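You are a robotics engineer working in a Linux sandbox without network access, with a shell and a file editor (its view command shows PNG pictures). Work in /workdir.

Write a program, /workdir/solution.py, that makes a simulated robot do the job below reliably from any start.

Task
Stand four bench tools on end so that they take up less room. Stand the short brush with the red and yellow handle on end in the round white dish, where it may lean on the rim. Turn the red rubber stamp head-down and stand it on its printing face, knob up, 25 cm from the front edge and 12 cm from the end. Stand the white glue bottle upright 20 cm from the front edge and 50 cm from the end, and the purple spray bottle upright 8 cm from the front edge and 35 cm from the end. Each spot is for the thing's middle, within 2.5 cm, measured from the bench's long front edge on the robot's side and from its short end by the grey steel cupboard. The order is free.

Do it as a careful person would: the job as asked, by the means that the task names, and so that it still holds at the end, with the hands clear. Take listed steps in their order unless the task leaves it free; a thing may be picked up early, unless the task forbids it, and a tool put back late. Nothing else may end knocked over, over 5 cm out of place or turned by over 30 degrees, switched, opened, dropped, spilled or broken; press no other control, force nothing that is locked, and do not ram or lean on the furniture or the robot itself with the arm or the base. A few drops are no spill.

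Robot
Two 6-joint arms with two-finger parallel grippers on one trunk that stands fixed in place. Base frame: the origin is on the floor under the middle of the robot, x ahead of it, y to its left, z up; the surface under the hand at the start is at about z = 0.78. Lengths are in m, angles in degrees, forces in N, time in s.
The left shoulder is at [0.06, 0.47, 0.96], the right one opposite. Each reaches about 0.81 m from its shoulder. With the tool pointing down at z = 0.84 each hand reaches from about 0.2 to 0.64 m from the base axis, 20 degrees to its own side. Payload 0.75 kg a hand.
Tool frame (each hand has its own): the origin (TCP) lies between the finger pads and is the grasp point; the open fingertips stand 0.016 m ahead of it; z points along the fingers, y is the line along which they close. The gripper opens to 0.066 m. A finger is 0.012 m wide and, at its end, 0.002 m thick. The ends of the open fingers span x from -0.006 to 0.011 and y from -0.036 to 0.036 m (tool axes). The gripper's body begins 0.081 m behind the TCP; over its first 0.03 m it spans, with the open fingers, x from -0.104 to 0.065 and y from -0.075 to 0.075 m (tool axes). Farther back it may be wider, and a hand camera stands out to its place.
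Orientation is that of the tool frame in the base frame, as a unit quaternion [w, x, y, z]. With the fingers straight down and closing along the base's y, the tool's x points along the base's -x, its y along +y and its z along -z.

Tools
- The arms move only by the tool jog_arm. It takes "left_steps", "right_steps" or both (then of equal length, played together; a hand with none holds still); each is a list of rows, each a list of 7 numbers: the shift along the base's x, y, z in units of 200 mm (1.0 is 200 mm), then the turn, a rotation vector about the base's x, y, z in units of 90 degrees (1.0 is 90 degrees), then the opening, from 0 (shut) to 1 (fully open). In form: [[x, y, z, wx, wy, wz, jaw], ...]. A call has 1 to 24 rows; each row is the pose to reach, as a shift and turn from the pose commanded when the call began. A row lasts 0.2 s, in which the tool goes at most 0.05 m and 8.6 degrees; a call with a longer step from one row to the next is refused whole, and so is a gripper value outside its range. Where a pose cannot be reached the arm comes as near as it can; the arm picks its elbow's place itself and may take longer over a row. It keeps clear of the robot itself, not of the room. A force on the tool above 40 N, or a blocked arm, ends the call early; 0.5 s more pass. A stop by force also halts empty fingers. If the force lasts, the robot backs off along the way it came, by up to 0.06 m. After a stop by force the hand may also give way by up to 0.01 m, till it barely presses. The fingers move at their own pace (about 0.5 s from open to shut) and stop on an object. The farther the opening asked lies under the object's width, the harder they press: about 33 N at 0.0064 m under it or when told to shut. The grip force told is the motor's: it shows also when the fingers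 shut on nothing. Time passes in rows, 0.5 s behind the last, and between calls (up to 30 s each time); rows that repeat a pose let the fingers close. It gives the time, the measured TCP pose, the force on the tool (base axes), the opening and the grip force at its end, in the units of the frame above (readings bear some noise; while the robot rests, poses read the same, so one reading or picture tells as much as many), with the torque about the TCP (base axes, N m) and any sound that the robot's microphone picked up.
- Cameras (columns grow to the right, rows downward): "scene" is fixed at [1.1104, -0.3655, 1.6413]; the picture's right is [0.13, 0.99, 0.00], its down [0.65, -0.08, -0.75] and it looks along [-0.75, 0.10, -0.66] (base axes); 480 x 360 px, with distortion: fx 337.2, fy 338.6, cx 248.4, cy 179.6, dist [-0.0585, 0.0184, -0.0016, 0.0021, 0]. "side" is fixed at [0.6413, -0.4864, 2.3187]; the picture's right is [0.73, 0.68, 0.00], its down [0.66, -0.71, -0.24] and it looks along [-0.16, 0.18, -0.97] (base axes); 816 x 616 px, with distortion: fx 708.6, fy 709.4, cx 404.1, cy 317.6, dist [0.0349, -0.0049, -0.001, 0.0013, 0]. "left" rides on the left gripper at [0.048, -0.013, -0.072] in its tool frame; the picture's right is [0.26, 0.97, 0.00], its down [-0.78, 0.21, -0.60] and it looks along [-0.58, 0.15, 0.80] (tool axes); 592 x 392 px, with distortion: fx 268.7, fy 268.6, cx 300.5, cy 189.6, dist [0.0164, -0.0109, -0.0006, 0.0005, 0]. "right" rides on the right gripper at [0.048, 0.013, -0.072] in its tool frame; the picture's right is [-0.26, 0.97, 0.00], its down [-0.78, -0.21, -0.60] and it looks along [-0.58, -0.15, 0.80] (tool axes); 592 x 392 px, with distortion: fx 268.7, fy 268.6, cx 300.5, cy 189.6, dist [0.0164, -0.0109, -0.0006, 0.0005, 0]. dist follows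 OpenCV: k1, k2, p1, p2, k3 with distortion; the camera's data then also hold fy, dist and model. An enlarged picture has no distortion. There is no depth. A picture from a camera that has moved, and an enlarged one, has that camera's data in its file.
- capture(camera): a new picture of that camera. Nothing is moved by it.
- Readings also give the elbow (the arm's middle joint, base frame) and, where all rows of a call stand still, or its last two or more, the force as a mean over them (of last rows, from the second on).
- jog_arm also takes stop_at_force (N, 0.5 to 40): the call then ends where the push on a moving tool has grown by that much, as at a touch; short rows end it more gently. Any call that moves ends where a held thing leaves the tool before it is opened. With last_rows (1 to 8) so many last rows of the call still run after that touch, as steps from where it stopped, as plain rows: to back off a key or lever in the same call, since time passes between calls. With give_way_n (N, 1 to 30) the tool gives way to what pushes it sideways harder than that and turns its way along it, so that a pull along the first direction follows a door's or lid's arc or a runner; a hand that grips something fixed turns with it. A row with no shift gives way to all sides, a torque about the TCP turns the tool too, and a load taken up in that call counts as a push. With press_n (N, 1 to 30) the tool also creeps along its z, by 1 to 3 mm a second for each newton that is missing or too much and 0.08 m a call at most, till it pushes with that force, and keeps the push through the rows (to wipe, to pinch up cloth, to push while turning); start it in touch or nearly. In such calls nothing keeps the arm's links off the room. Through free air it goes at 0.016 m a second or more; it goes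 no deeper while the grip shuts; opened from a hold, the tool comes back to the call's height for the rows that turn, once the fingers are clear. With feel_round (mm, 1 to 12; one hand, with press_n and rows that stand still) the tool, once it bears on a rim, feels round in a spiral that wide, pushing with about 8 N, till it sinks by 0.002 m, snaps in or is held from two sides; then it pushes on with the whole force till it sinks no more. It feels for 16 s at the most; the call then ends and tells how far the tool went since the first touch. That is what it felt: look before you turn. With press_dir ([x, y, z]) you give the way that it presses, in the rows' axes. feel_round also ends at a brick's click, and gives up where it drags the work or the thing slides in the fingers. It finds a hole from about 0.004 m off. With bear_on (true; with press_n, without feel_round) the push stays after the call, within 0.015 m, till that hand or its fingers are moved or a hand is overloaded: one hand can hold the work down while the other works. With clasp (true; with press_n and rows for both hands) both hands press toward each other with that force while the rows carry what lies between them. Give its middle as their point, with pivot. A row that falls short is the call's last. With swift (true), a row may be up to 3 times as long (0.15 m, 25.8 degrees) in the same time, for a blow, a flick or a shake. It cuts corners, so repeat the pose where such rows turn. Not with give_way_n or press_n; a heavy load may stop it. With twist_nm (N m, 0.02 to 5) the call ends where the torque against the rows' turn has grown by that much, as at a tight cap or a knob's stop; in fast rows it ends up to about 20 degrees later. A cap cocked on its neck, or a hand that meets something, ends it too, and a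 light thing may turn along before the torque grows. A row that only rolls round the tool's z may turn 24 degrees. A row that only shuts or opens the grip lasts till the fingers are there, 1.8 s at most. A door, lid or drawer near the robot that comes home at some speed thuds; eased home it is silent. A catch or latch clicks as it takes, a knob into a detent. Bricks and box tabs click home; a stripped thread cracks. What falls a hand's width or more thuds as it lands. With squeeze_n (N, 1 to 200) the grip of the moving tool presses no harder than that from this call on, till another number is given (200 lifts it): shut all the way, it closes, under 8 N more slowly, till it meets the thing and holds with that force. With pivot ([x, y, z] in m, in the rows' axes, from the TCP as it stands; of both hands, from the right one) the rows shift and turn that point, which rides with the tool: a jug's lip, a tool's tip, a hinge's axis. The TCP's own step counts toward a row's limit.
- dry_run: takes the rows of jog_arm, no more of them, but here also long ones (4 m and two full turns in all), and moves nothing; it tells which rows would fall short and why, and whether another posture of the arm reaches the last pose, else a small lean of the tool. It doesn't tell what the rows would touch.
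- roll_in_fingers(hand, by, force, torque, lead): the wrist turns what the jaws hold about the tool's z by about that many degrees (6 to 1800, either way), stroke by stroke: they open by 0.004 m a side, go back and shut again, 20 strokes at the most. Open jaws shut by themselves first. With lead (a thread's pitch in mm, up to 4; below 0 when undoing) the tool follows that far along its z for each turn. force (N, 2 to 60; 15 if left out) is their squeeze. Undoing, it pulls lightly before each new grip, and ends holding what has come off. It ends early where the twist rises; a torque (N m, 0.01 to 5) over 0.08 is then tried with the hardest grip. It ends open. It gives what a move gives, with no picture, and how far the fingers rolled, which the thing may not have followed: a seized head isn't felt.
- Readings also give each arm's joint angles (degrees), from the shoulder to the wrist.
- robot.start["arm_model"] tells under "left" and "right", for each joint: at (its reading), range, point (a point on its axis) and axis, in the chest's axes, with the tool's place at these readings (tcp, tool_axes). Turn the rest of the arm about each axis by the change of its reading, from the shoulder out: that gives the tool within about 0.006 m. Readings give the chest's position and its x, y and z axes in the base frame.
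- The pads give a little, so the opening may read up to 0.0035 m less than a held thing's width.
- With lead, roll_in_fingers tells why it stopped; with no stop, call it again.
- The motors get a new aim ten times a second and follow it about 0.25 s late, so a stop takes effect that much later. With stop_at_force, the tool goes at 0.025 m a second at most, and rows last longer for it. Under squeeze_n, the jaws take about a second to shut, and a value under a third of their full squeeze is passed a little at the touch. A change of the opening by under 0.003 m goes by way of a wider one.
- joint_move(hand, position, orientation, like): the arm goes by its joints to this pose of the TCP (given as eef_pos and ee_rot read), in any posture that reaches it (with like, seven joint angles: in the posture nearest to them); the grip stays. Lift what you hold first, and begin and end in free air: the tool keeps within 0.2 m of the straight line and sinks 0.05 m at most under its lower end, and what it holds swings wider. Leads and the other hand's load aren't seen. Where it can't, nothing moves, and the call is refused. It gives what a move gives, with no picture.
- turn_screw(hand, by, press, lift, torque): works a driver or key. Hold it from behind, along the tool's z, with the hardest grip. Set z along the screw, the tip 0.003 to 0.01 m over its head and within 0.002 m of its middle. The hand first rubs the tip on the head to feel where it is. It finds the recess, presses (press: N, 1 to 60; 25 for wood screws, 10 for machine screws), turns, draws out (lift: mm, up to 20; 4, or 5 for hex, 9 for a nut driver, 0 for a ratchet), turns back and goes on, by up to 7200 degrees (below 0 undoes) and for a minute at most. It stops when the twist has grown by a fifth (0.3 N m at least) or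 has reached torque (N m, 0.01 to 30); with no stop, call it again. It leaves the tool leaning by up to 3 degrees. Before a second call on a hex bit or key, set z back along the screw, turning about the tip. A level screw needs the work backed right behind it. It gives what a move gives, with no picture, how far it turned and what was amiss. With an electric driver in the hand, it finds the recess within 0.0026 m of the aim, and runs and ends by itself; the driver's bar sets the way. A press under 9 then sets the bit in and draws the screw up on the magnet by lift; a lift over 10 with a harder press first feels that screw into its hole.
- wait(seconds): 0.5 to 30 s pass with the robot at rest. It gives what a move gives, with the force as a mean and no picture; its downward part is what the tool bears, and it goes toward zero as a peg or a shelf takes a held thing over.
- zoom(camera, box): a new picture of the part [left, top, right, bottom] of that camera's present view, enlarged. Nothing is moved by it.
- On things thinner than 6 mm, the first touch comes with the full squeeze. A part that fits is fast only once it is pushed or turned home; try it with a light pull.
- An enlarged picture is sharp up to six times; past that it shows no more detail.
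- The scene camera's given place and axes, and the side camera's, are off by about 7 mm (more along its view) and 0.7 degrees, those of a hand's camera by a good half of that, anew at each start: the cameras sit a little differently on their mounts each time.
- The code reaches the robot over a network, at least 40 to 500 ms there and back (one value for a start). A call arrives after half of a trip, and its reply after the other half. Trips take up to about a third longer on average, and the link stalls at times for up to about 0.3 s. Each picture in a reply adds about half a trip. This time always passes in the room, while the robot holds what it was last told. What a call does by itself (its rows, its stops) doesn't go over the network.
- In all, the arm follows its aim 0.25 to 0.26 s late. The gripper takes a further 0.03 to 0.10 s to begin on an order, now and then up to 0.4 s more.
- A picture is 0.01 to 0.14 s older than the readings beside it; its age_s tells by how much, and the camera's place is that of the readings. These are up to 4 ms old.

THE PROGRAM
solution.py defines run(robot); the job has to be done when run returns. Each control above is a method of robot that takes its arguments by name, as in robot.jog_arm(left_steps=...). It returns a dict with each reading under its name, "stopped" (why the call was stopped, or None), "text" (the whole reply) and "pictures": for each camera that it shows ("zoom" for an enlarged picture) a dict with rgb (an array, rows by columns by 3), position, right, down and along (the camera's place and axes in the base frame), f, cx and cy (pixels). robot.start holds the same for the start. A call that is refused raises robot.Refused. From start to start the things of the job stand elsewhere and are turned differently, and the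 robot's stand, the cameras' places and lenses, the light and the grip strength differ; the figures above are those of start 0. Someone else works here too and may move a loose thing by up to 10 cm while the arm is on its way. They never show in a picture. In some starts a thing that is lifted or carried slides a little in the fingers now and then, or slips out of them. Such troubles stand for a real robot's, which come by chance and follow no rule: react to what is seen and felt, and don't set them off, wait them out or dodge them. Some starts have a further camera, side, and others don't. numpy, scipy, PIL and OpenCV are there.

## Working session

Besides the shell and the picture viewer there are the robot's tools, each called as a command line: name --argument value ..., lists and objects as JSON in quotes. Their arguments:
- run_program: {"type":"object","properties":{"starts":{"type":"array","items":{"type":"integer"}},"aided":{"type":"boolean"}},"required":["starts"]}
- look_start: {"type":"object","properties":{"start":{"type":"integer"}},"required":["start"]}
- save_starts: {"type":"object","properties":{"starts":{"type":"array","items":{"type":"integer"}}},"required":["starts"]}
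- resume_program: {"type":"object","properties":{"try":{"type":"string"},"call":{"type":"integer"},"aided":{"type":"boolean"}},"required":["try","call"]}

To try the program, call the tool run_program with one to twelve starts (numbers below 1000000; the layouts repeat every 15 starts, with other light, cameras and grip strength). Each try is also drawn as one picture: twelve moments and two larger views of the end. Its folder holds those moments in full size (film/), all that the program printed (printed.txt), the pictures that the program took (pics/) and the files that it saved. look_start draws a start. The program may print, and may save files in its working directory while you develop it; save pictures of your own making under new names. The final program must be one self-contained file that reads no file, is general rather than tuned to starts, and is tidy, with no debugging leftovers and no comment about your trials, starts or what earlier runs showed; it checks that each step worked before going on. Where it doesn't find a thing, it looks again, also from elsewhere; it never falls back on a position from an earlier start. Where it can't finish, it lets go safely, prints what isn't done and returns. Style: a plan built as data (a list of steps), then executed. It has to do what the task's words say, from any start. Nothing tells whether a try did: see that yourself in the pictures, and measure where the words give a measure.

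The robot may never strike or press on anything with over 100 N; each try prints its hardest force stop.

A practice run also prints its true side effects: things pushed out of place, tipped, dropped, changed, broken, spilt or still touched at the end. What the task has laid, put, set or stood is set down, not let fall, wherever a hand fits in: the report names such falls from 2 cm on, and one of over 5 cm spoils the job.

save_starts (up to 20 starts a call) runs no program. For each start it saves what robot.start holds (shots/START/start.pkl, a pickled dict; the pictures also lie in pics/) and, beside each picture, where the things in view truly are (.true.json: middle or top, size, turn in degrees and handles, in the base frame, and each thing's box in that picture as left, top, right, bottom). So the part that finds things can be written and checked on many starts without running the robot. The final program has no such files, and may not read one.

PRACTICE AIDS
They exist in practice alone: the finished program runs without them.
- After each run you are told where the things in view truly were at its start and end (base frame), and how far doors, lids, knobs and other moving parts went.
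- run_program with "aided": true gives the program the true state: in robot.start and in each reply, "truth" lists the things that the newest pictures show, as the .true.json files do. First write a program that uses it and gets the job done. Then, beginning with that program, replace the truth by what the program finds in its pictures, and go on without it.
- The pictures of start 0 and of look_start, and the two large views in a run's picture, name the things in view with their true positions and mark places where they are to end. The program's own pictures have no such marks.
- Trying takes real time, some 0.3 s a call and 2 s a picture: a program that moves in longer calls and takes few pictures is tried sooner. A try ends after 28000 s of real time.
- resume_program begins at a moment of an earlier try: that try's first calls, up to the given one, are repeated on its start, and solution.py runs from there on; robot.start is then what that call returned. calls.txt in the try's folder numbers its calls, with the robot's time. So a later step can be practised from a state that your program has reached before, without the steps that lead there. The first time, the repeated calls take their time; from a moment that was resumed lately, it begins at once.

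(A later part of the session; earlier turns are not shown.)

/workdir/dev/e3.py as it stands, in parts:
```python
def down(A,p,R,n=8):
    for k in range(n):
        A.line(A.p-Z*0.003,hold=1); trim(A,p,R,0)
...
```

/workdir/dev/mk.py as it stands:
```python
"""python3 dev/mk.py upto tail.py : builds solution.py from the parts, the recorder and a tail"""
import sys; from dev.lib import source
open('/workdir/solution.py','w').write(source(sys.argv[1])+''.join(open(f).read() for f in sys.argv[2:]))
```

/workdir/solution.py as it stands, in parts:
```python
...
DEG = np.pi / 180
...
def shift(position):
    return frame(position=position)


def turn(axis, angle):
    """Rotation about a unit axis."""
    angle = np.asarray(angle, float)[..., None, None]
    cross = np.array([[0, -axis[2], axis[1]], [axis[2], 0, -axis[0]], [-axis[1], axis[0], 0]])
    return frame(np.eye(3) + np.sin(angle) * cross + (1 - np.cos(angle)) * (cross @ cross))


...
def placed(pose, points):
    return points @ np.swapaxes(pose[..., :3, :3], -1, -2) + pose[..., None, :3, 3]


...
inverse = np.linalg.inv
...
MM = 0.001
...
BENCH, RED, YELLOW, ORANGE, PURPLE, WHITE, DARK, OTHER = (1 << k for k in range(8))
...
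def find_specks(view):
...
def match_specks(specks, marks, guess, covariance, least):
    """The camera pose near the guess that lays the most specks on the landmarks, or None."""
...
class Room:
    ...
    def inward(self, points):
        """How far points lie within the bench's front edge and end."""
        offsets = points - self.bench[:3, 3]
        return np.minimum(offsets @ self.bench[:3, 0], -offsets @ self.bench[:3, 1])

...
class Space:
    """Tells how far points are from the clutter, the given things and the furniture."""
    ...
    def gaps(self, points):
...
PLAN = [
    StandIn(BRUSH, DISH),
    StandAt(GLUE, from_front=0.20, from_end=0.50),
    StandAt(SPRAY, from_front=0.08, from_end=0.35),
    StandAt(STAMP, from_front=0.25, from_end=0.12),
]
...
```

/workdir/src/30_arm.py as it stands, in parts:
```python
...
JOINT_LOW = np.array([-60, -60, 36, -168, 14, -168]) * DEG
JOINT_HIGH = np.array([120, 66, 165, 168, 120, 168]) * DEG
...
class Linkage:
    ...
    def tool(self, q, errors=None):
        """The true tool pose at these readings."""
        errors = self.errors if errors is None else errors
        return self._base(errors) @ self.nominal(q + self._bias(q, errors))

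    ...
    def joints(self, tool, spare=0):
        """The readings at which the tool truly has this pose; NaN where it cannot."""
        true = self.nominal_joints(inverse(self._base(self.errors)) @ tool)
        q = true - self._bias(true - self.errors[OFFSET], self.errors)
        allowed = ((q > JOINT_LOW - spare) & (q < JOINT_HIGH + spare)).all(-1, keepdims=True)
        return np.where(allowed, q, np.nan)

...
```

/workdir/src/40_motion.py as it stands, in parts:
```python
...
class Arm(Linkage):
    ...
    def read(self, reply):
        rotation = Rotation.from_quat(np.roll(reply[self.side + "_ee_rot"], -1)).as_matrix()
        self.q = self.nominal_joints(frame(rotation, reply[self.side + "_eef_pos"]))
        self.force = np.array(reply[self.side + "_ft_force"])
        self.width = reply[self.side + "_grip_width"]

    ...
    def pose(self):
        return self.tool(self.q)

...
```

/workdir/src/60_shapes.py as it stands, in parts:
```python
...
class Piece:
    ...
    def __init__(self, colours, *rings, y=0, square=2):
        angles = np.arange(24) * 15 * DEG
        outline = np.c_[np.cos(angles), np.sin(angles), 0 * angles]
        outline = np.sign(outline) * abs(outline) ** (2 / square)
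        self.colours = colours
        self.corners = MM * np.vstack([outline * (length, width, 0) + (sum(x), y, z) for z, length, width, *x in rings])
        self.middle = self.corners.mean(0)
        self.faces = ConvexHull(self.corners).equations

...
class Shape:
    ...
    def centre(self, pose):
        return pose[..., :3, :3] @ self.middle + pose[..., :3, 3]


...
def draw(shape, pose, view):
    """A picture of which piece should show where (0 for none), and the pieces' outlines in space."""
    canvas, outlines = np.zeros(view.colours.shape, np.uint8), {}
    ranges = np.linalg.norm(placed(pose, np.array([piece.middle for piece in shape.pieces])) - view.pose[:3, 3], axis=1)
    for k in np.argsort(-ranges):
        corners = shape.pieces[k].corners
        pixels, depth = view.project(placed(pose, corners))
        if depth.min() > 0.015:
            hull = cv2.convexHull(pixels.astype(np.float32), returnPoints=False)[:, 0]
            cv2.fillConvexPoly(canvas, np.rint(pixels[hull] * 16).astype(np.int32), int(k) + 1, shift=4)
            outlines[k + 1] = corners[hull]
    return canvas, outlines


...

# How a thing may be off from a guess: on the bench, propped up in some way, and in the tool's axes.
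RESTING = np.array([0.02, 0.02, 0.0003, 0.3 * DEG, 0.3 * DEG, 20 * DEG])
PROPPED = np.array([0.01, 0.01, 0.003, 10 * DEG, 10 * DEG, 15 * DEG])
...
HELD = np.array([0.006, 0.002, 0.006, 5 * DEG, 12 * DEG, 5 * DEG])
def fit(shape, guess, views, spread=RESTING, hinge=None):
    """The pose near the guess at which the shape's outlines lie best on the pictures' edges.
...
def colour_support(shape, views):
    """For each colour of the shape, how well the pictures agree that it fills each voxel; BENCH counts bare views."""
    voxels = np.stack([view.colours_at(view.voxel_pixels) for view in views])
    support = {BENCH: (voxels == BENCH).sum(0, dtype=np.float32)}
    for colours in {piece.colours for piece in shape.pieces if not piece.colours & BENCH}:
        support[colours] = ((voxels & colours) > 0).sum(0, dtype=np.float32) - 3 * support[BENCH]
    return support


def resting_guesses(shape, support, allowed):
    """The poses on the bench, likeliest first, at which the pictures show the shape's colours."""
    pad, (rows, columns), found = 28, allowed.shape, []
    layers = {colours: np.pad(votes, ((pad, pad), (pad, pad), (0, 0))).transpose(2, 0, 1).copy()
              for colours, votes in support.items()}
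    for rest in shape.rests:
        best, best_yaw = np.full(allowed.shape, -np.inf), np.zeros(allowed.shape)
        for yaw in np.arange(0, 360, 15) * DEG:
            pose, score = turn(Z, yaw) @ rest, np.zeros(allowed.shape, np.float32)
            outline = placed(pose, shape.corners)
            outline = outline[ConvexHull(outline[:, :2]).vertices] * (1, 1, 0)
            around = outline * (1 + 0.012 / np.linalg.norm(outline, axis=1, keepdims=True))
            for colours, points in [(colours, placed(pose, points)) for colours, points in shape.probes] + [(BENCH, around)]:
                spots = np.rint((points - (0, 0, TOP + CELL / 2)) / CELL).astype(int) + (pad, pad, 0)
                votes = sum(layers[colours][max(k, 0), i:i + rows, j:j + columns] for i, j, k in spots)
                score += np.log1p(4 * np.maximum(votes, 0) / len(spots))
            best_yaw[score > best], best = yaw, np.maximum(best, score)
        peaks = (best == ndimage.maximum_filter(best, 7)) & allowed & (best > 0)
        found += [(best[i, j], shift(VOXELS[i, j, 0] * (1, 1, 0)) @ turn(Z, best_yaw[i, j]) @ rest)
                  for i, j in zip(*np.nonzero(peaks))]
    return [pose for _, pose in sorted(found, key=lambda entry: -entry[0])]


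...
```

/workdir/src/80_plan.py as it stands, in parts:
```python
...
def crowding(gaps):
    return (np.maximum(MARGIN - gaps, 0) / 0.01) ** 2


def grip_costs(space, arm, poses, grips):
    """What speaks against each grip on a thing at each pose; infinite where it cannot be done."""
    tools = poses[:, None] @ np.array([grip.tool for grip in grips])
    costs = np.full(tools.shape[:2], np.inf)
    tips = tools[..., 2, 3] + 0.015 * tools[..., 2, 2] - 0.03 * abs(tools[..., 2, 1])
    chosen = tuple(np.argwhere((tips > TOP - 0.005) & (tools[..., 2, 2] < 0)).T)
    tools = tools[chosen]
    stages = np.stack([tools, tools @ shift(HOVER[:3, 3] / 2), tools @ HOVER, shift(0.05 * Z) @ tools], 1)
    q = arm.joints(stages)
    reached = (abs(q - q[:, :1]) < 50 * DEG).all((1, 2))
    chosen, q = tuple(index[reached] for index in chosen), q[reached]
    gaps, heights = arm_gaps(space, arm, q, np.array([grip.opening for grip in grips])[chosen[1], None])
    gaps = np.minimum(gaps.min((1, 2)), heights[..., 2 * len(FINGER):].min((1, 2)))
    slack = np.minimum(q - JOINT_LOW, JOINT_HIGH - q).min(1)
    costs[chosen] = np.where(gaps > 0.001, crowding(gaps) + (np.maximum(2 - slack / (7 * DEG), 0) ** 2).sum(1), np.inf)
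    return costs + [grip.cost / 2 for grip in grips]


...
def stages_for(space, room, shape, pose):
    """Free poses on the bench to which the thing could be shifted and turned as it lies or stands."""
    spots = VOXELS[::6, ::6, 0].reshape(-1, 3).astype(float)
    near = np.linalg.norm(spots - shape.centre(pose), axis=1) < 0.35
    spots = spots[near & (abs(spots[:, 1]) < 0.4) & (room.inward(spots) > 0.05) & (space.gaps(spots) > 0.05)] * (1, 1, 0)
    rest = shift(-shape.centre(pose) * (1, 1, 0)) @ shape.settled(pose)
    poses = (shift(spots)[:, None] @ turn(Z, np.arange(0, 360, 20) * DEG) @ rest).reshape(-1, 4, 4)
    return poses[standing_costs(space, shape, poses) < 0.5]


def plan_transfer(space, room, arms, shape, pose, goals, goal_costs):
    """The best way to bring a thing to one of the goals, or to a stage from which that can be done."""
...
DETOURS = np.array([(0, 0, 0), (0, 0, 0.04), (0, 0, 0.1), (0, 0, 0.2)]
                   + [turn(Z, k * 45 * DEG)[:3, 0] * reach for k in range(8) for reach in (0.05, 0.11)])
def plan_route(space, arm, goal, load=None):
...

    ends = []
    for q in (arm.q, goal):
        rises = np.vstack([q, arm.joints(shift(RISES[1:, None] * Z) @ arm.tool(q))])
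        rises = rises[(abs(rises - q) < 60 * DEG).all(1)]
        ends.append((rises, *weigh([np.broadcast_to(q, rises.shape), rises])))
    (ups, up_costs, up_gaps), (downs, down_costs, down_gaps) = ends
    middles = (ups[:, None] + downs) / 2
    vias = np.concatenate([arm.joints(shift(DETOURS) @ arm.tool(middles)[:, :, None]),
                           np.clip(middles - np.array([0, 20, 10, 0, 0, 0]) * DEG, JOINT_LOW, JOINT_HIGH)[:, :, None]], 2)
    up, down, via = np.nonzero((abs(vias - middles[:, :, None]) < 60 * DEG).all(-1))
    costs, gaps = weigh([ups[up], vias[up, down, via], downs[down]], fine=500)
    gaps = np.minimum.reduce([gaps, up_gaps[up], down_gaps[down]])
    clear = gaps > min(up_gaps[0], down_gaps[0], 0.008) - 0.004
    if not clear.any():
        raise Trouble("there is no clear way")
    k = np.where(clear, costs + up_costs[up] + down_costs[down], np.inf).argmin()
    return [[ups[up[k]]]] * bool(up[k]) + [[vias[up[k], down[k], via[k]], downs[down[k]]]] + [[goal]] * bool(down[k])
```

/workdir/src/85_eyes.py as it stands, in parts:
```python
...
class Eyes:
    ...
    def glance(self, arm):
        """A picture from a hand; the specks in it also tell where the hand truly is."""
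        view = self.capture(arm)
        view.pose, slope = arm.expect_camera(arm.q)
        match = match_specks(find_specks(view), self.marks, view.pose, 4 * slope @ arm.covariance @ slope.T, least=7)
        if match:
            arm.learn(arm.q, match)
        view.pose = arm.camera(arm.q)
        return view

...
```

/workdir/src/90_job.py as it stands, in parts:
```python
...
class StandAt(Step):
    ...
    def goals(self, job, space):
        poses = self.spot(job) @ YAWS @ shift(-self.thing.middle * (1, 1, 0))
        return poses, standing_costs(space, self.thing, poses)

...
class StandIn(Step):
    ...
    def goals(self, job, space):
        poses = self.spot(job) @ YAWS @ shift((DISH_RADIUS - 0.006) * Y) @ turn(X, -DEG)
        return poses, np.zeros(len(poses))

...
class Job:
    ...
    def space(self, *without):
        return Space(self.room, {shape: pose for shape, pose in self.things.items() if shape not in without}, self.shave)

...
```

```bash
cd /workdir; sed -n 1290,1630p solution.py; cat dev/lib.py | head -30
```

```text
    run_up = np.eye(4)          # from where it is set down back to where it is lowered, in its own axes

    @property
    def involves(self):
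        return [self.thing]

    def mishaps(self, job):
        """Poses other than on the bench in which the thing may end if it tips."""
        return []


@dataclass
class StandAt(Step):
    """Stand a thing upright with its middle this far from the bench's front edge and from its end."""
    from_front: float
    from_end: float

    def spot(self, job):
        return job.room.bench @ shift((self.from_front, -self.from_end, 0))

    def goals(self, job, space):
        poses = self.spot(job) @ YAWS @ shift(-self.thing.middle * (1, 1, 0))
        return poses, standing_costs(space, self.thing, poses)

    def done(self, job):
        pose = job.things[self.thing]
        miss = np.linalg.norm((self.thing.centre(pose) - self.spot(job)[:3, 3])[:2])
        return miss < 0.016 and pose[2, 2] > np.cos(8 * DEG)


@dataclass
class StandIn(Step):
    """Stand a thing on end in a dish, with its heavy side eased against the wall, so that it cannot tip."""
    dish: Shape
    run_up = shift(-0.022 * Y)

    @property
    def involves(self):
        return [self.thing, self.dish]

    def spot(self, job):
        return shift(job.things[self.dish][:3, 3] + DISH_FLOOR * Z)

    def goals(self, job, space):
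        poses = self.spot(job) @ YAWS @ shift((DISH_RADIUS - 0.006) * Y) @ turn(X, -DEG)
        return poses, np.zeros(len(poses))

    def mishaps(self, job):
        slid = [shift((0, way * (DISH_RADIUS - 0.004), 0.008)) @ turn(X, way * 62 * DEG) for way in (1, -1)]
        return [self.spot(job) @ yaw @ pose for yaw in YAWS for pose in slid if self.dish in job.things]

    def done(self, job):
        pose = job.things[self.thing]
        foot = pose[:3, 3] - job.things[self.dish][:3, 3]
        return np.linalg.norm(foot[:2]) < DISH_RADIUS and foot[2] < 0.025 and pose[2, 2] > np.cos(28 * DEG)


@dataclass
class MoveAside(Step):
    """Shift a thing to a free spot where it is out of the way of another step."""
    for_step: Step

    def goals(self, job, space):
        poses = stages_for(space, job.room, self.thing, job.things[self.thing])
        wanted = np.array([job.things[self.for_step.thing], self.for_step.spot(job)])[:, :2, 3]
        room = cKDTree(wanted).query(self.thing.centre(poses)[:, :2])[0]
        return poses, (np.maximum(0.22 - room, 0) / 0.03) ** 2


# ------------------------------------------------------------------------------------ the job

SHAVES = (0, 0.006, 0.012, 0.02)    # how much of the mapped clutter is doubted, in turn, while no step can be planned


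class Job:
    """Keeps track of the things, and carries them to their places."""

    def __init__(self, robot, plan):
        self.arms = [Arm(robot, side) for side in SIDES]
        self.eyes = Eyes(robot, self.arms)
        self.agenda, self.shapes = list(plan), [shape for step in plan for shape in step.involves]
        self.things, self.room, self.in_doubt = {}, None, True
        self.shave, self.cleared = 0.0, set()

    def space(self, *without):
        return Space(self.room, {shape: pose for shape, pose in self.things.items() if shape not in without}, self.shave)

    # Finding things

    def survey(self):
        """Finds all things and maps what else is on the bench."""
        self.park(self.arms)
        views = self.eyes.survey()
        bench = self.room.bench if self.room else find_bench(views)
        sightings = {shape: self.find(shape, views, np.inf) for shape in self.shapes}
        self.things = {shape: sighting.pose for shape, sighting in sightings.items() if sighting}
        self.room, self.in_doubt = Room(bench, views, self.things), False

    def follow(self, shape, views):
        """Seeks a thing about where it was."""
        pose = self.things[shape]
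        return favoured(fit(shape, shape.settled(pose), views), [fit(shape, pose, views, PROPPED)])

    def find(self, shape, views, radius):
        """Seeks a thing within a radius of where it was."""
        if shape not in self.things:
            return search(shape, views, np.ones(VOXELS.shape[:2], bool))
        near = np.linalg.norm((VOXELS[:, :, 0] - shape.centre(self.things[shape]))[..., :2], axis=-1) < radius
        sighting = self.follow(shape, views)
        if sighting and sighting.plain:
            return sighting
        tipped = favoured(None, (fit(shape, pose, views, PROPPED)
                                 for step in self.agenda if step.thing is shape for pose in step.mishaps(self)))
        return favoured(sighting, [favoured(tipped, [search(shape, views, near)])])

    def outline(self, *shapes):
        return np.vstack([placed(self.things[shape], shape.corners) for shape in shapes])

    def look(self, arm, shape):
        """Looks where a thing is now; tells how far that is from where it was thought to be."""
        before, close = self.outline(shape), self.eyes.glance(arm)
        sighting = self.follow(shape, [close] + self.eyes.zoom(before, 0.04))
        if not (sighting and sighting.plain):
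            sighting = self.find(shape, [close] + self.eyes.zoom(before, 0.13), 0.16)
        if not sighting:
            raise Trouble(f"the {shape.name} is not to be seen")
        self.things[shape] = sighting.pose
        return cKDTree(before).query(self.outline(shape))[0].max()

    def disturbed(self, *apart_from):
        """Whether a look from afar shows that a thing or some clutter has gone from its place."""
        views = self.eyes.zoom(self.outline(*self.things), 0.06)
        return self.room.disturbed(views) or any(fit(shape, pose, views, FIXED).bare > 0.3
                                                 for shape, pose in self.things.items() if shape not in apart_from)

    def review(self):
        """Surveys anew if there is any doubt where things are, and before the job is taken for done."""
        if self.in_doubt or len(self.things) < len(self.shapes) or not self.open_steps() or self.disturbed():
            self.survey()

    def look_in_hand(self, arm, shape):
        """Looks how the thing sits in the fingers: it may have slid down, or swung about their line."""
        if not arm.holding:
            raise Trouble(f"the {shape.name} has slipped out of the hand")
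        views = [self.eyes.glance(arm)]
        views += self.eyes.zoom(placed(arm.pose @ inverse(arm.hold), shape.corners), 0.04)
        unmoved, *moved = (
            fit(shape, shift(-slid * Z) @ arm.pose @ turn(Y, swing * DEG) @ inverse(arm.hold), views, HELD, arm.pose)
            for slid in (0, 0.012, 0.024) for swing in (0, -20, 20, -45, 45, -70, 70))
        sighting = favoured(unmoved, moved)
        if not sighting:
            raise Trouble(f"the {shape.name} is not to be seen in the hand")
        self.things[shape], arm.hold = sighting.pose, inverse(sighting.pose) @ arm.pose

    # Moving

    def travel(self, arm, goal, space, held=None):
        if np.isnan(goal).any():
            raise Trouble("the pose is out of reach")
        load = placed(inverse(arm.hold), held.corners[::5]) if held else None
        for leg in plan_route(space, arm, goal, load):
            arm.glide(leg, pace=0.5 if held else 1.0)

    def park(self, arms):
        for arm in arms:
            if abs(arm.q - PARK).max() < 5 * DEG:
                continue
            if self.room:
                self.travel(arm, PARK, self.space())
            else:
                arm.glide([arm.q - np.array([0, 20, 0, 0, 0, 0]) * DEG, PARK])

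    def transfer_for(self, step, *without):
        space = self.space(step.thing, *without)
        return plan_transfer(space, self.room, self.arms, step.thing, self.things[step.thing], *step.goals(self, space))

    def approach(self, step):
        """Brings a hand round the thing, and tells the transfer that it is to make."""
        shape = step.thing
        for _ in range(3):
            transfer = self.transfer_for(step)
            arm, grip = transfer.arm, transfer.grip
            self.park([other for other in self.arms if other is not arm])
            arm.set_jaw(grip.opening)
            self.travel(arm, arm.joints(self.things[shape] @ grip.tool @ HOVER), self.space())
            if self.disturbed(shape):
                raise Trouble("something on the bench has been moved")
            if self.look(arm, shape) > 0.012:
                continue
            arm.slide(self.things[shape] @ grip.tool @ shift(-0.03 * Z))
            if self.look(arm, shape) < 0.008:
                return transfer
            arm.slide(arm.pose @ HOVER)
        raise Trouble(f"the {shape.name} does not stay put")

    def grasp(self, arm, shape, grip):
        """Shuts the hand on the thing; on a flat one with the fingertips on the bench."""
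        tool = self.things[shape] @ grip.tool
        if (tool @ shift(0.015 * Z))[2, 3] < TOP + 0.005:
            arm.slide(shift(0.006 * Z) @ tool)
            arm.lower(0.018)
        else:
            arm.slide(tool)
            arm.settle(tool, tries=1)
        arm.hold = inverse(self.things[shape]) @ arm.pose
        arm.set_jaw(0)
        if abs(arm.width - grip.width) > 0.007:
            raise Trouble(f"the fingers missed the {shape.name}")

    def lift(self, arm, shape):
        """Raises the thing a little; says whether it has come along without sliding in the fingers."""
        taken = arm.hold[:3, 3]
        arm.settle(shift(0.02 * Z) @ arm.pose, tries=2)
        self.look_in_hand(arm, shape)
        return np.linalg.norm(arm.hold[:3, 3] - taken) < 0.01

    def carry(self, step, transfer):
        """Takes the held thing to just over a target; tells the poses through which to set it down there."""
        arm, shape = transfer.arm, step.thing
        others = [other for other in step.involves if other is not shape and transfer.final]
        for _ in range(4):
            space = self.space(shape)
            targets, costs = step.goals(self, space) if transfer.final else (transfer.targets, 0)
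            grips = [Grip(arm.hold, transfer.grip.width, 0)]
            costs = costs + (grip_costs(space, arm, targets, grips)
                             + turning(arm, grips, self.things[shape], targets))[:, 0]
            if np.isinf(costs.min()):
                raise Trouble(f"the {shape.name} cannot be set down as it is held")
            target = targets[costs.argmin()]
            way = [target @ step.run_up, target] if others else [target]
            above = shift(max([0.015] + [other.height + 0.008 for other in others]) * Z) @ way[0]
            self.travel(arm, arm.joints(above @ arm.hold), space, shape)
            self.look_in_hand(arm, shape)
            distance, angle = apart(self.things[shape], above)
            if all(self.look(arm, other) < 0.004 for other in others) and distance < 0.015 and angle < 10 * DEG:
                return way
        raise Trouble(f"the {shape.name} does not stay put in the hand")

    def set_down(self, arm, shape, way):
        """Lowers the held thing until it stands on what is under it."""
        height = max((self.things[shape] - way[0])[2, 3], 0.012)
        arm.settle(shift(height * Z) @ way[0] @ arm.hold, tries=2)
        for pose in way:
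            arm.slide(shift(0.007 * Z) @ pose @ arm.hold, pace=0.25)
        if not arm.lower(0.027):
            raise Trouble(f"the {shape.name} does not touch down")
        self.things[shape] = arm.pose @ inverse(arm.hold)
        self.things[shape][2, 3] = way[-1][2, 3]

    def put_back(self, arm, shape, tool):
        """Lowers the held thing where the tool took it."""
        lowest = placed(tool @ inverse(arm.hold), shape.corners)[:, 2].min()
        above = shift((max(TOP - lowest, 0) + 0.015) * Z) @ tool
        for _ in range(2):
            with suppress(Trouble):
                if arm.holding and apart(arm.pose, above)[0] > 0.025:
                    self.travel(arm, arm.joints(above, SPARE), self.space(shape), shape)
        if arm.holding:
            with suppress(Trouble):
                arm.lower(0.25)

    def let_go(self, arm, grip):
        """Opens the hand and draws it clear."""
        arm.set_jaw(max(grip.opening, arm.width + 0.015))
        for way_out in (arm.pose @ HOVER, shift(0.04 * Z) @ arm.pose @ shift(-0.04 * Z)):
            with suppress(Trouble):
                return arm.slide(way_out, pace=0.3)

    def perform(self, step):
        """Takes a thing to its place, or to a stage on its way there."""
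        transfer = self.approach(step)
        arm, shape = transfer.arm, step.thing
        taken_at, arrived = self.things[shape] @ transfer.grip.tool, False
        try:
            self.grasp(arm, shape, transfer.grip)
            if self.lift(arm, shape):
                self.set_down(arm, shape, self.carry(step, transfer))
                arrived = True
        finally:
            if not arrived:
                transfer.grip.cost += 1     # the next attempt may as well go another way
                if arm.holding:
                    self.put_back(arm, shape, taken_at)
            self.let_go(arm, transfer.grip)
        for involved in step.involves:
            self.look(arm, involved)

    # Working through the plan

    def open_steps(self):
        return [step for step in self.agenda if not (set(step.involves) <= set(self.things) and step.done(self))]

    def clear_way(self, step):
        """Moves aside a thing that alone keeps this step from being done, and puts the step first."""
        for shape in self.things:
            if shape.grips and shape is not step.thing and (shape, step.thing) not in self.cleared:
                with suppress(Blocked):
                    self.transfer_for(step, shape)
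                    self.perform(MoveAside(shape, step))
                    self.cleared.add((shape, step.thing))
                    return self.agenda.sort(key=lambda other: other is not step)
        raise Blocked("nothing that can be moved is in the way")

    def advance(self):
        """Makes one transfer: for the first open step that can be done, or else to clear the way for one."""
        steps = [step for step in self.open_steps() if set(step.involves) <= set(self.things)]
        if not steps:
            raise Trouble("what is left cannot be found")
        for self.shave, action, step in product(SHAVES, (self.perform, self.clear_way), steps):
            with suppress(Blocked):
                return action(step)
        raise Trouble("no hand gets at what is left")


PLAN = [
    StandIn(BRUSH, DISH),
    StandAt(GLUE, from_front=0.20, from_end=0.50),
    StandAt(SPRAY, from_front=0.08, from_end=0.35),
    StandAt(STAMP, from_front=0.25, from_end=0.12),
]
TRANSFERS, SETBACKS = 30, 8     # how many of each the job may take


def run(robot):
    job, setbacks = Job(robot, PLAN), 0
    for _ in range(TRANSFERS):
        try:
            job.review()
            if not job.open_steps():
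                break
            job.advance()
        except Trouble as trouble:
            print("Setback:", trouble)
            job.in_doubt, setbacks = True, setbacks + 1
            if setbacks == SETBACKS:
                break
    with suppress(Trouble):
        job.park(job.arms)
    for step in job.open_steps():
        print(f"Not done: the {step.thing.name} does not stand in its place.")
"""loads the program's parts as one module namespace"""
import glob,sys,types,pickle,json,numpy as np,cv2
sys.path.insert(0,'/workdir')
np.set_printoptions(precision=3,suppress=True,linewidth=170)
def source(upto='99'): return ''.join(open(f).read() for f in sorted(glob.glob('/workdir/src/[0-9]*.py')) if f.split('/')[-1][:2]<=upto)
def program(upto='99'):
    m=types.ModuleType('prog'); sys.modules['prog']=m
    for f in sorted(glob.glob('/workdir/src/[0-9]*.py')):
        if f.split('/')[-1][:2]<=upto: exec(compile(open(f).read(),f,'exec'),m.__dict__)
    return m
def record(run):
    d=pickle.load(open(f'/workdir/runs/{run}/rec.pkl','rb'))
    files=[f for f in sorted(glob.glob(f'/workdir/runs/{run}/pics/*.png'),key=lambda f:int(f.split('/')[-1].split('_')[0])) if '/000_' not in f]
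    for i,(name,kw,r) in enumerate(d['log']):
        for c,p in r.get('pictures',{}).items():
            f=files.pop(0) if i else f'/workdir/runs/{run}/pics/000_{c}.png'; assert f.endswith(c+'.png'),(f,c)
            p['rgb']=cv2.imread(f)[:,:,::-1].copy()
    return d
class Still:
    def __init__(s,start): s.start=start
def truths(d):
    T={}
    for n,kw,r in d['log']:
        for t in r.get('truth') or []: T.setdefault(t['name'],t)
    return T
def survey(P,run,side=True):
    d=record(run); rob=Still(d['log'][0][2]); arms={s:P.Arm(rob,s) for s in ('left','right')}
    fixed={}; st=[]
    for n,kw,r in d['log']:
        if n=='zoom' and len(st)==0 and (side or kw['camera']!='side'): fixed.setdefault(kw['camera'],[]).append(P.View(kw['camera'],r['pictures']['zoom']))
```

```bash
cd /workdir; rm -rf /tmp/src_019; cp -r src /tmp/src_019; python3 - <<'EOF'
from dev.sub import sub
sub('src/60_shapes.py',[
("""        self.corners = MM * np.vstack([outline * (length, width, 0) + (sum(x), y, z) for z, length, width, *x in rings])
""","""        self.corners = MM * np.vstack([outline * (length, width, 0) + (sum(x), y, z)
                                       for z, length, width, *x in rings])
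"""),
("""    ranges = np.linalg.norm(placed(pose, np.array([piece.middle for piece in shape.pieces])) - view.pose[:3, 3], axis=1)
    for k in np.argsort(-ranges):
""","""    middles = placed(pose, np.array([piece.middle for piece in shape.pieces]))
    for k in np.argsort(-np.linalg.norm(middles - view.pose[:3, 3], axis=1)):
"""),
('''    """For each colour of the shape, how well the pictures agree that it fills each voxel; BENCH counts bare views."""
''','''    """How well the pictures agree that each of the shape's colours fills each voxel; BENCH counts bare views."""
'''),
("""            for colours, points in [(colours, placed(pose, points)) for colours, points in shape.probes] + [(BENCH, around)]:
""","""            probes = [(colours, placed(pose, points)) for colours, points in shape.probes]
            for colours, points in probes + [(BENCH, around)]:
"""),
("""# How a thing may be off from a guess: on the bench, propped up in some way, and in the tool's axes.
""","""# How a thing may be off from a guess: on the bench, propped up, unmoved, and held (in the tool's axes).
"""),
])
sub('src/80_plan.py',[
("""    costs[chosen] = np.where(gaps > 0.001, crowding(gaps) + (np.maximum(2 - slack / (7 * DEG), 0) ** 2).sum(1), np.inf)
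""","""    strain = (np.maximum(2 - slack / (7 * DEG), 0) ** 2).sum(1)
    costs[chosen] = np.where(gaps > 0.001, crowding(gaps) + strain, np.inf)
"""),
("""    near = np.linalg.norm(spots - shape.centre(pose), axis=1) < 0.35
    spots = spots[near & (abs(spots[:, 1]) < 0.4) & (room.inward(spots) > 0.05) & (space.gaps(spots) > 0.05)] * (1, 1, 0)
""","""    near = (np.linalg.norm(spots - shape.centre(pose), axis=1) < 0.35) & (abs(spots[:, 1]) < 0.4)
    spots = spots[near & (room.inward(spots) > 0.05) & (space.gaps(spots) > 0.05)] * (1, 1, 0)
"""),
("""    vias = np.concatenate([arm.joints(shift(DETOURS) @ arm.tool(middles)[:, :, None]),
                           np.clip(middles - np.array([0, 20, 10, 0, 0, 0]) * DEG, JOINT_LOW, JOINT_HIGH)[:, :, None]], 2)
""","""    raised = np.clip(middles - np.array([0, 20, 10, 0, 0, 0]) * DEG, JOINT_LOW, JOINT_HIGH)
    vias = np.concatenate([arm.joints(shift(DETOURS) @ arm.tool(middles)[:, :, None]), raised[:, :, None]], 2)
"""),
("""    return [[ups[up[k]]]] * bool(up[k]) + [[vias[up[k], down[k], via[k]], downs[down[k]]]] + [[goal]] * bool(down[k])
""","""    up, down, via = up[k], down[k], via[k]
    return [[ups[up]]] * bool(up) + [[vias[up, down, via], downs[down]]] + [[goal]] * bool(down)
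"""),
])
sub('src/85_eyes.py',[
("""        match = match_specks(find_specks(view), self.marks, view.pose, 4 * slope @ arm.covariance @ slope.T, least=7)
""","""        doubt = 4 * slope @ arm.covariance @ slope.T
        match = match_specks(find_specks(view), self.marks, view.pose, doubt, least=7)
"""),
])
sub('src/90_job.py',[
("""SHAVES = (0, 0.006, 0.012, 0.02)    # how much of the mapped clutter is doubted, in turn, while no step can be planned
""","""# How much of the mapped clutter is doubted, in turn, while no step can be planned.
SHAVES = (0, 0.006, 0.012, 0.02)
"""),
("""        return Space(self.room, {shape: pose for shape, pose in self.things.items() if shape not in without}, self.shave)
""","""        things = {shape: pose for shape, pose in self.things.items() if shape not in without}
        return Space(self.room, things, self.shave)
"""),
("""        unmoved, *moved = (
            fit(shape, shift(-slid * Z) @ arm.pose @ turn(Y, swing * DEG) @ inverse(arm.hold), views, HELD, arm.pose)
            for slid in (0, 0.012, 0.024) for swing in (0, -20, 20, -45, 45, -70, 70))
""","""        guesses = [shift(-slid * Z) @ arm.pose @ turn(Y, swing * DEG) @ inverse(arm.hold)
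                   for slid in (0, 0.012, 0.024) for swing in (0, -20, 20, -45, 45, -70, 70)]
        unmoved, *moved = (fit(shape, guess, views, HELD, arm.pose) for guess in guesses)
"""),
("""        return plan_transfer(space, self.room, self.arms, step.thing, self.things[step.thing], *step.goals(self, space))
""","""        goals, costs = step.goals(self, space)
        return plan_transfer(space, self.room, self.arms, step.thing, self.things[step.thing], goals, costs)
"""),
("""        except Trouble as trouble:
            print("Setback:", trouble)
""","""        except (Trouble, robot.Refused, ValueError) as trouble:
            print("Setback:", trouble)
"""),
])
EOF
python3 dev/mk.py 99; awk 'length>116{print FILENAME": "FNR": "length}' solution.py; python3 - <<'EOF'
import re
s=open('/workdir/solution.py').read()
for m in re.finditer(r'\n\n\n\n',s): print(s[:m.start()].count('\n')+1)
EOF
tail -c 200 src/30_arm.py | cat -A | tail -5; head -3 src/40_motion.py | cat -A; python3 -m pyflakes solution.py 2>&1 | head
```

```text
410
riance @ slope.T @ inverse(expected)$
        self.errors += gain @ difference(match.pose, pose)$
        self.covariance -= gain @ (expected - inverse(inverse(expected) + match.information)) @ gain.T$
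$
$
$
# The joints are soft: each trails its aim by its friction, and droops under the hand's weight.$
python3.13: No module named pyflakes
```

```bash
cd /workdir; python3 - <<'EOF'
s=open('src/30_arm.py').read().rstrip('\n')+'\n\n'
open('src/30_arm.py','w').write(s)
EOF
python3 dev/mk.py 99; python3 - <<'EOF'
import re
s=open('/workdir/solution.py').read()
print([s[:m.start()].count('\n')+1 for m in re.finditer(r'\n\n\n\n',s)])
import importlib.util,sys
sp=importlib.util.spec_from_file_location('solution','/workdir/solution.py'); m=importlib.util.module_from_spec(sp); sys.modules['solution']=m; sp.loader.exec_module(m); print(m.PLAN[1].from_end)
EOF
sed -n 405,416p solution.py; md5sum solution.py; ls runs | tail -3
```

```text
[410]
0.5
        """Takes in a measured pose of the hand camera."""
        pose, slope = self.expect_camera(q)
        expected = slope @ self.covariance @ slope.T
        gain = self.covariance @ slope.T @ inverse(expected)
        self.errors += gain @ difference(match.pose, pose)
        self.covariance -= gain @ (expected - inverse(inverse(expected) + match.information)) @ gain.T



# The joints are soft: each trails its aim by its friction, and droops under the hand's weight.
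FRICTION = np.array([0.2, 0.95, 0.4, 0.3, 0.3, 0.2]) * DEG
DROOP = np.array([0, 3, 0.3, 5, 4.5, 0]) * DEG
61acbe5831dfc498da86cbd00440c401  solution.py
018_start49
018_start50
018_start51
```

```bash
cd /workdir; python3 - <<'EOF'
s=open('src/30_arm.py').read().rstrip('\n')+'\n'
open('src/30_arm.py','w').write(s)
s=open('src/40_motion.py').read().lstrip('\n')
open('src/40_motion.py','w').write('\n\n'+s)
EOF
python3 dev/mk.py 99; python3 - <<'EOF'
import re
s=open('/workdir/solution.py').read()
print([s[:m.start()].count('\n')+1 for m in re.finditer(r'\n\n\n\n',s)])
EOF
sed -n 408,415p solution.py; md5sum solution.py; cp solution.py /tmp/solution_019.py
```

```text
[]
        gain = self.covariance @ slope.T @ inverse(expected)
        self.errors += gain @ difference(match.pose, pose)
        self.covariance -= gain @ (expected - inverse(inverse(expected) + match.information)) @ gain.T


# The joints are soft: each trails its aim by its friction, and droops under the hand's weight.
FRICTION = np.array([0.2, 0.95, 0.4, 0.3, 0.3, 0.2]) * DEG
DROOP = np.array([0, 3, 0.3, 5, 4.5, 0]) * DEG
86647004447dc6ed138920cf3b129c95  solution.py
```

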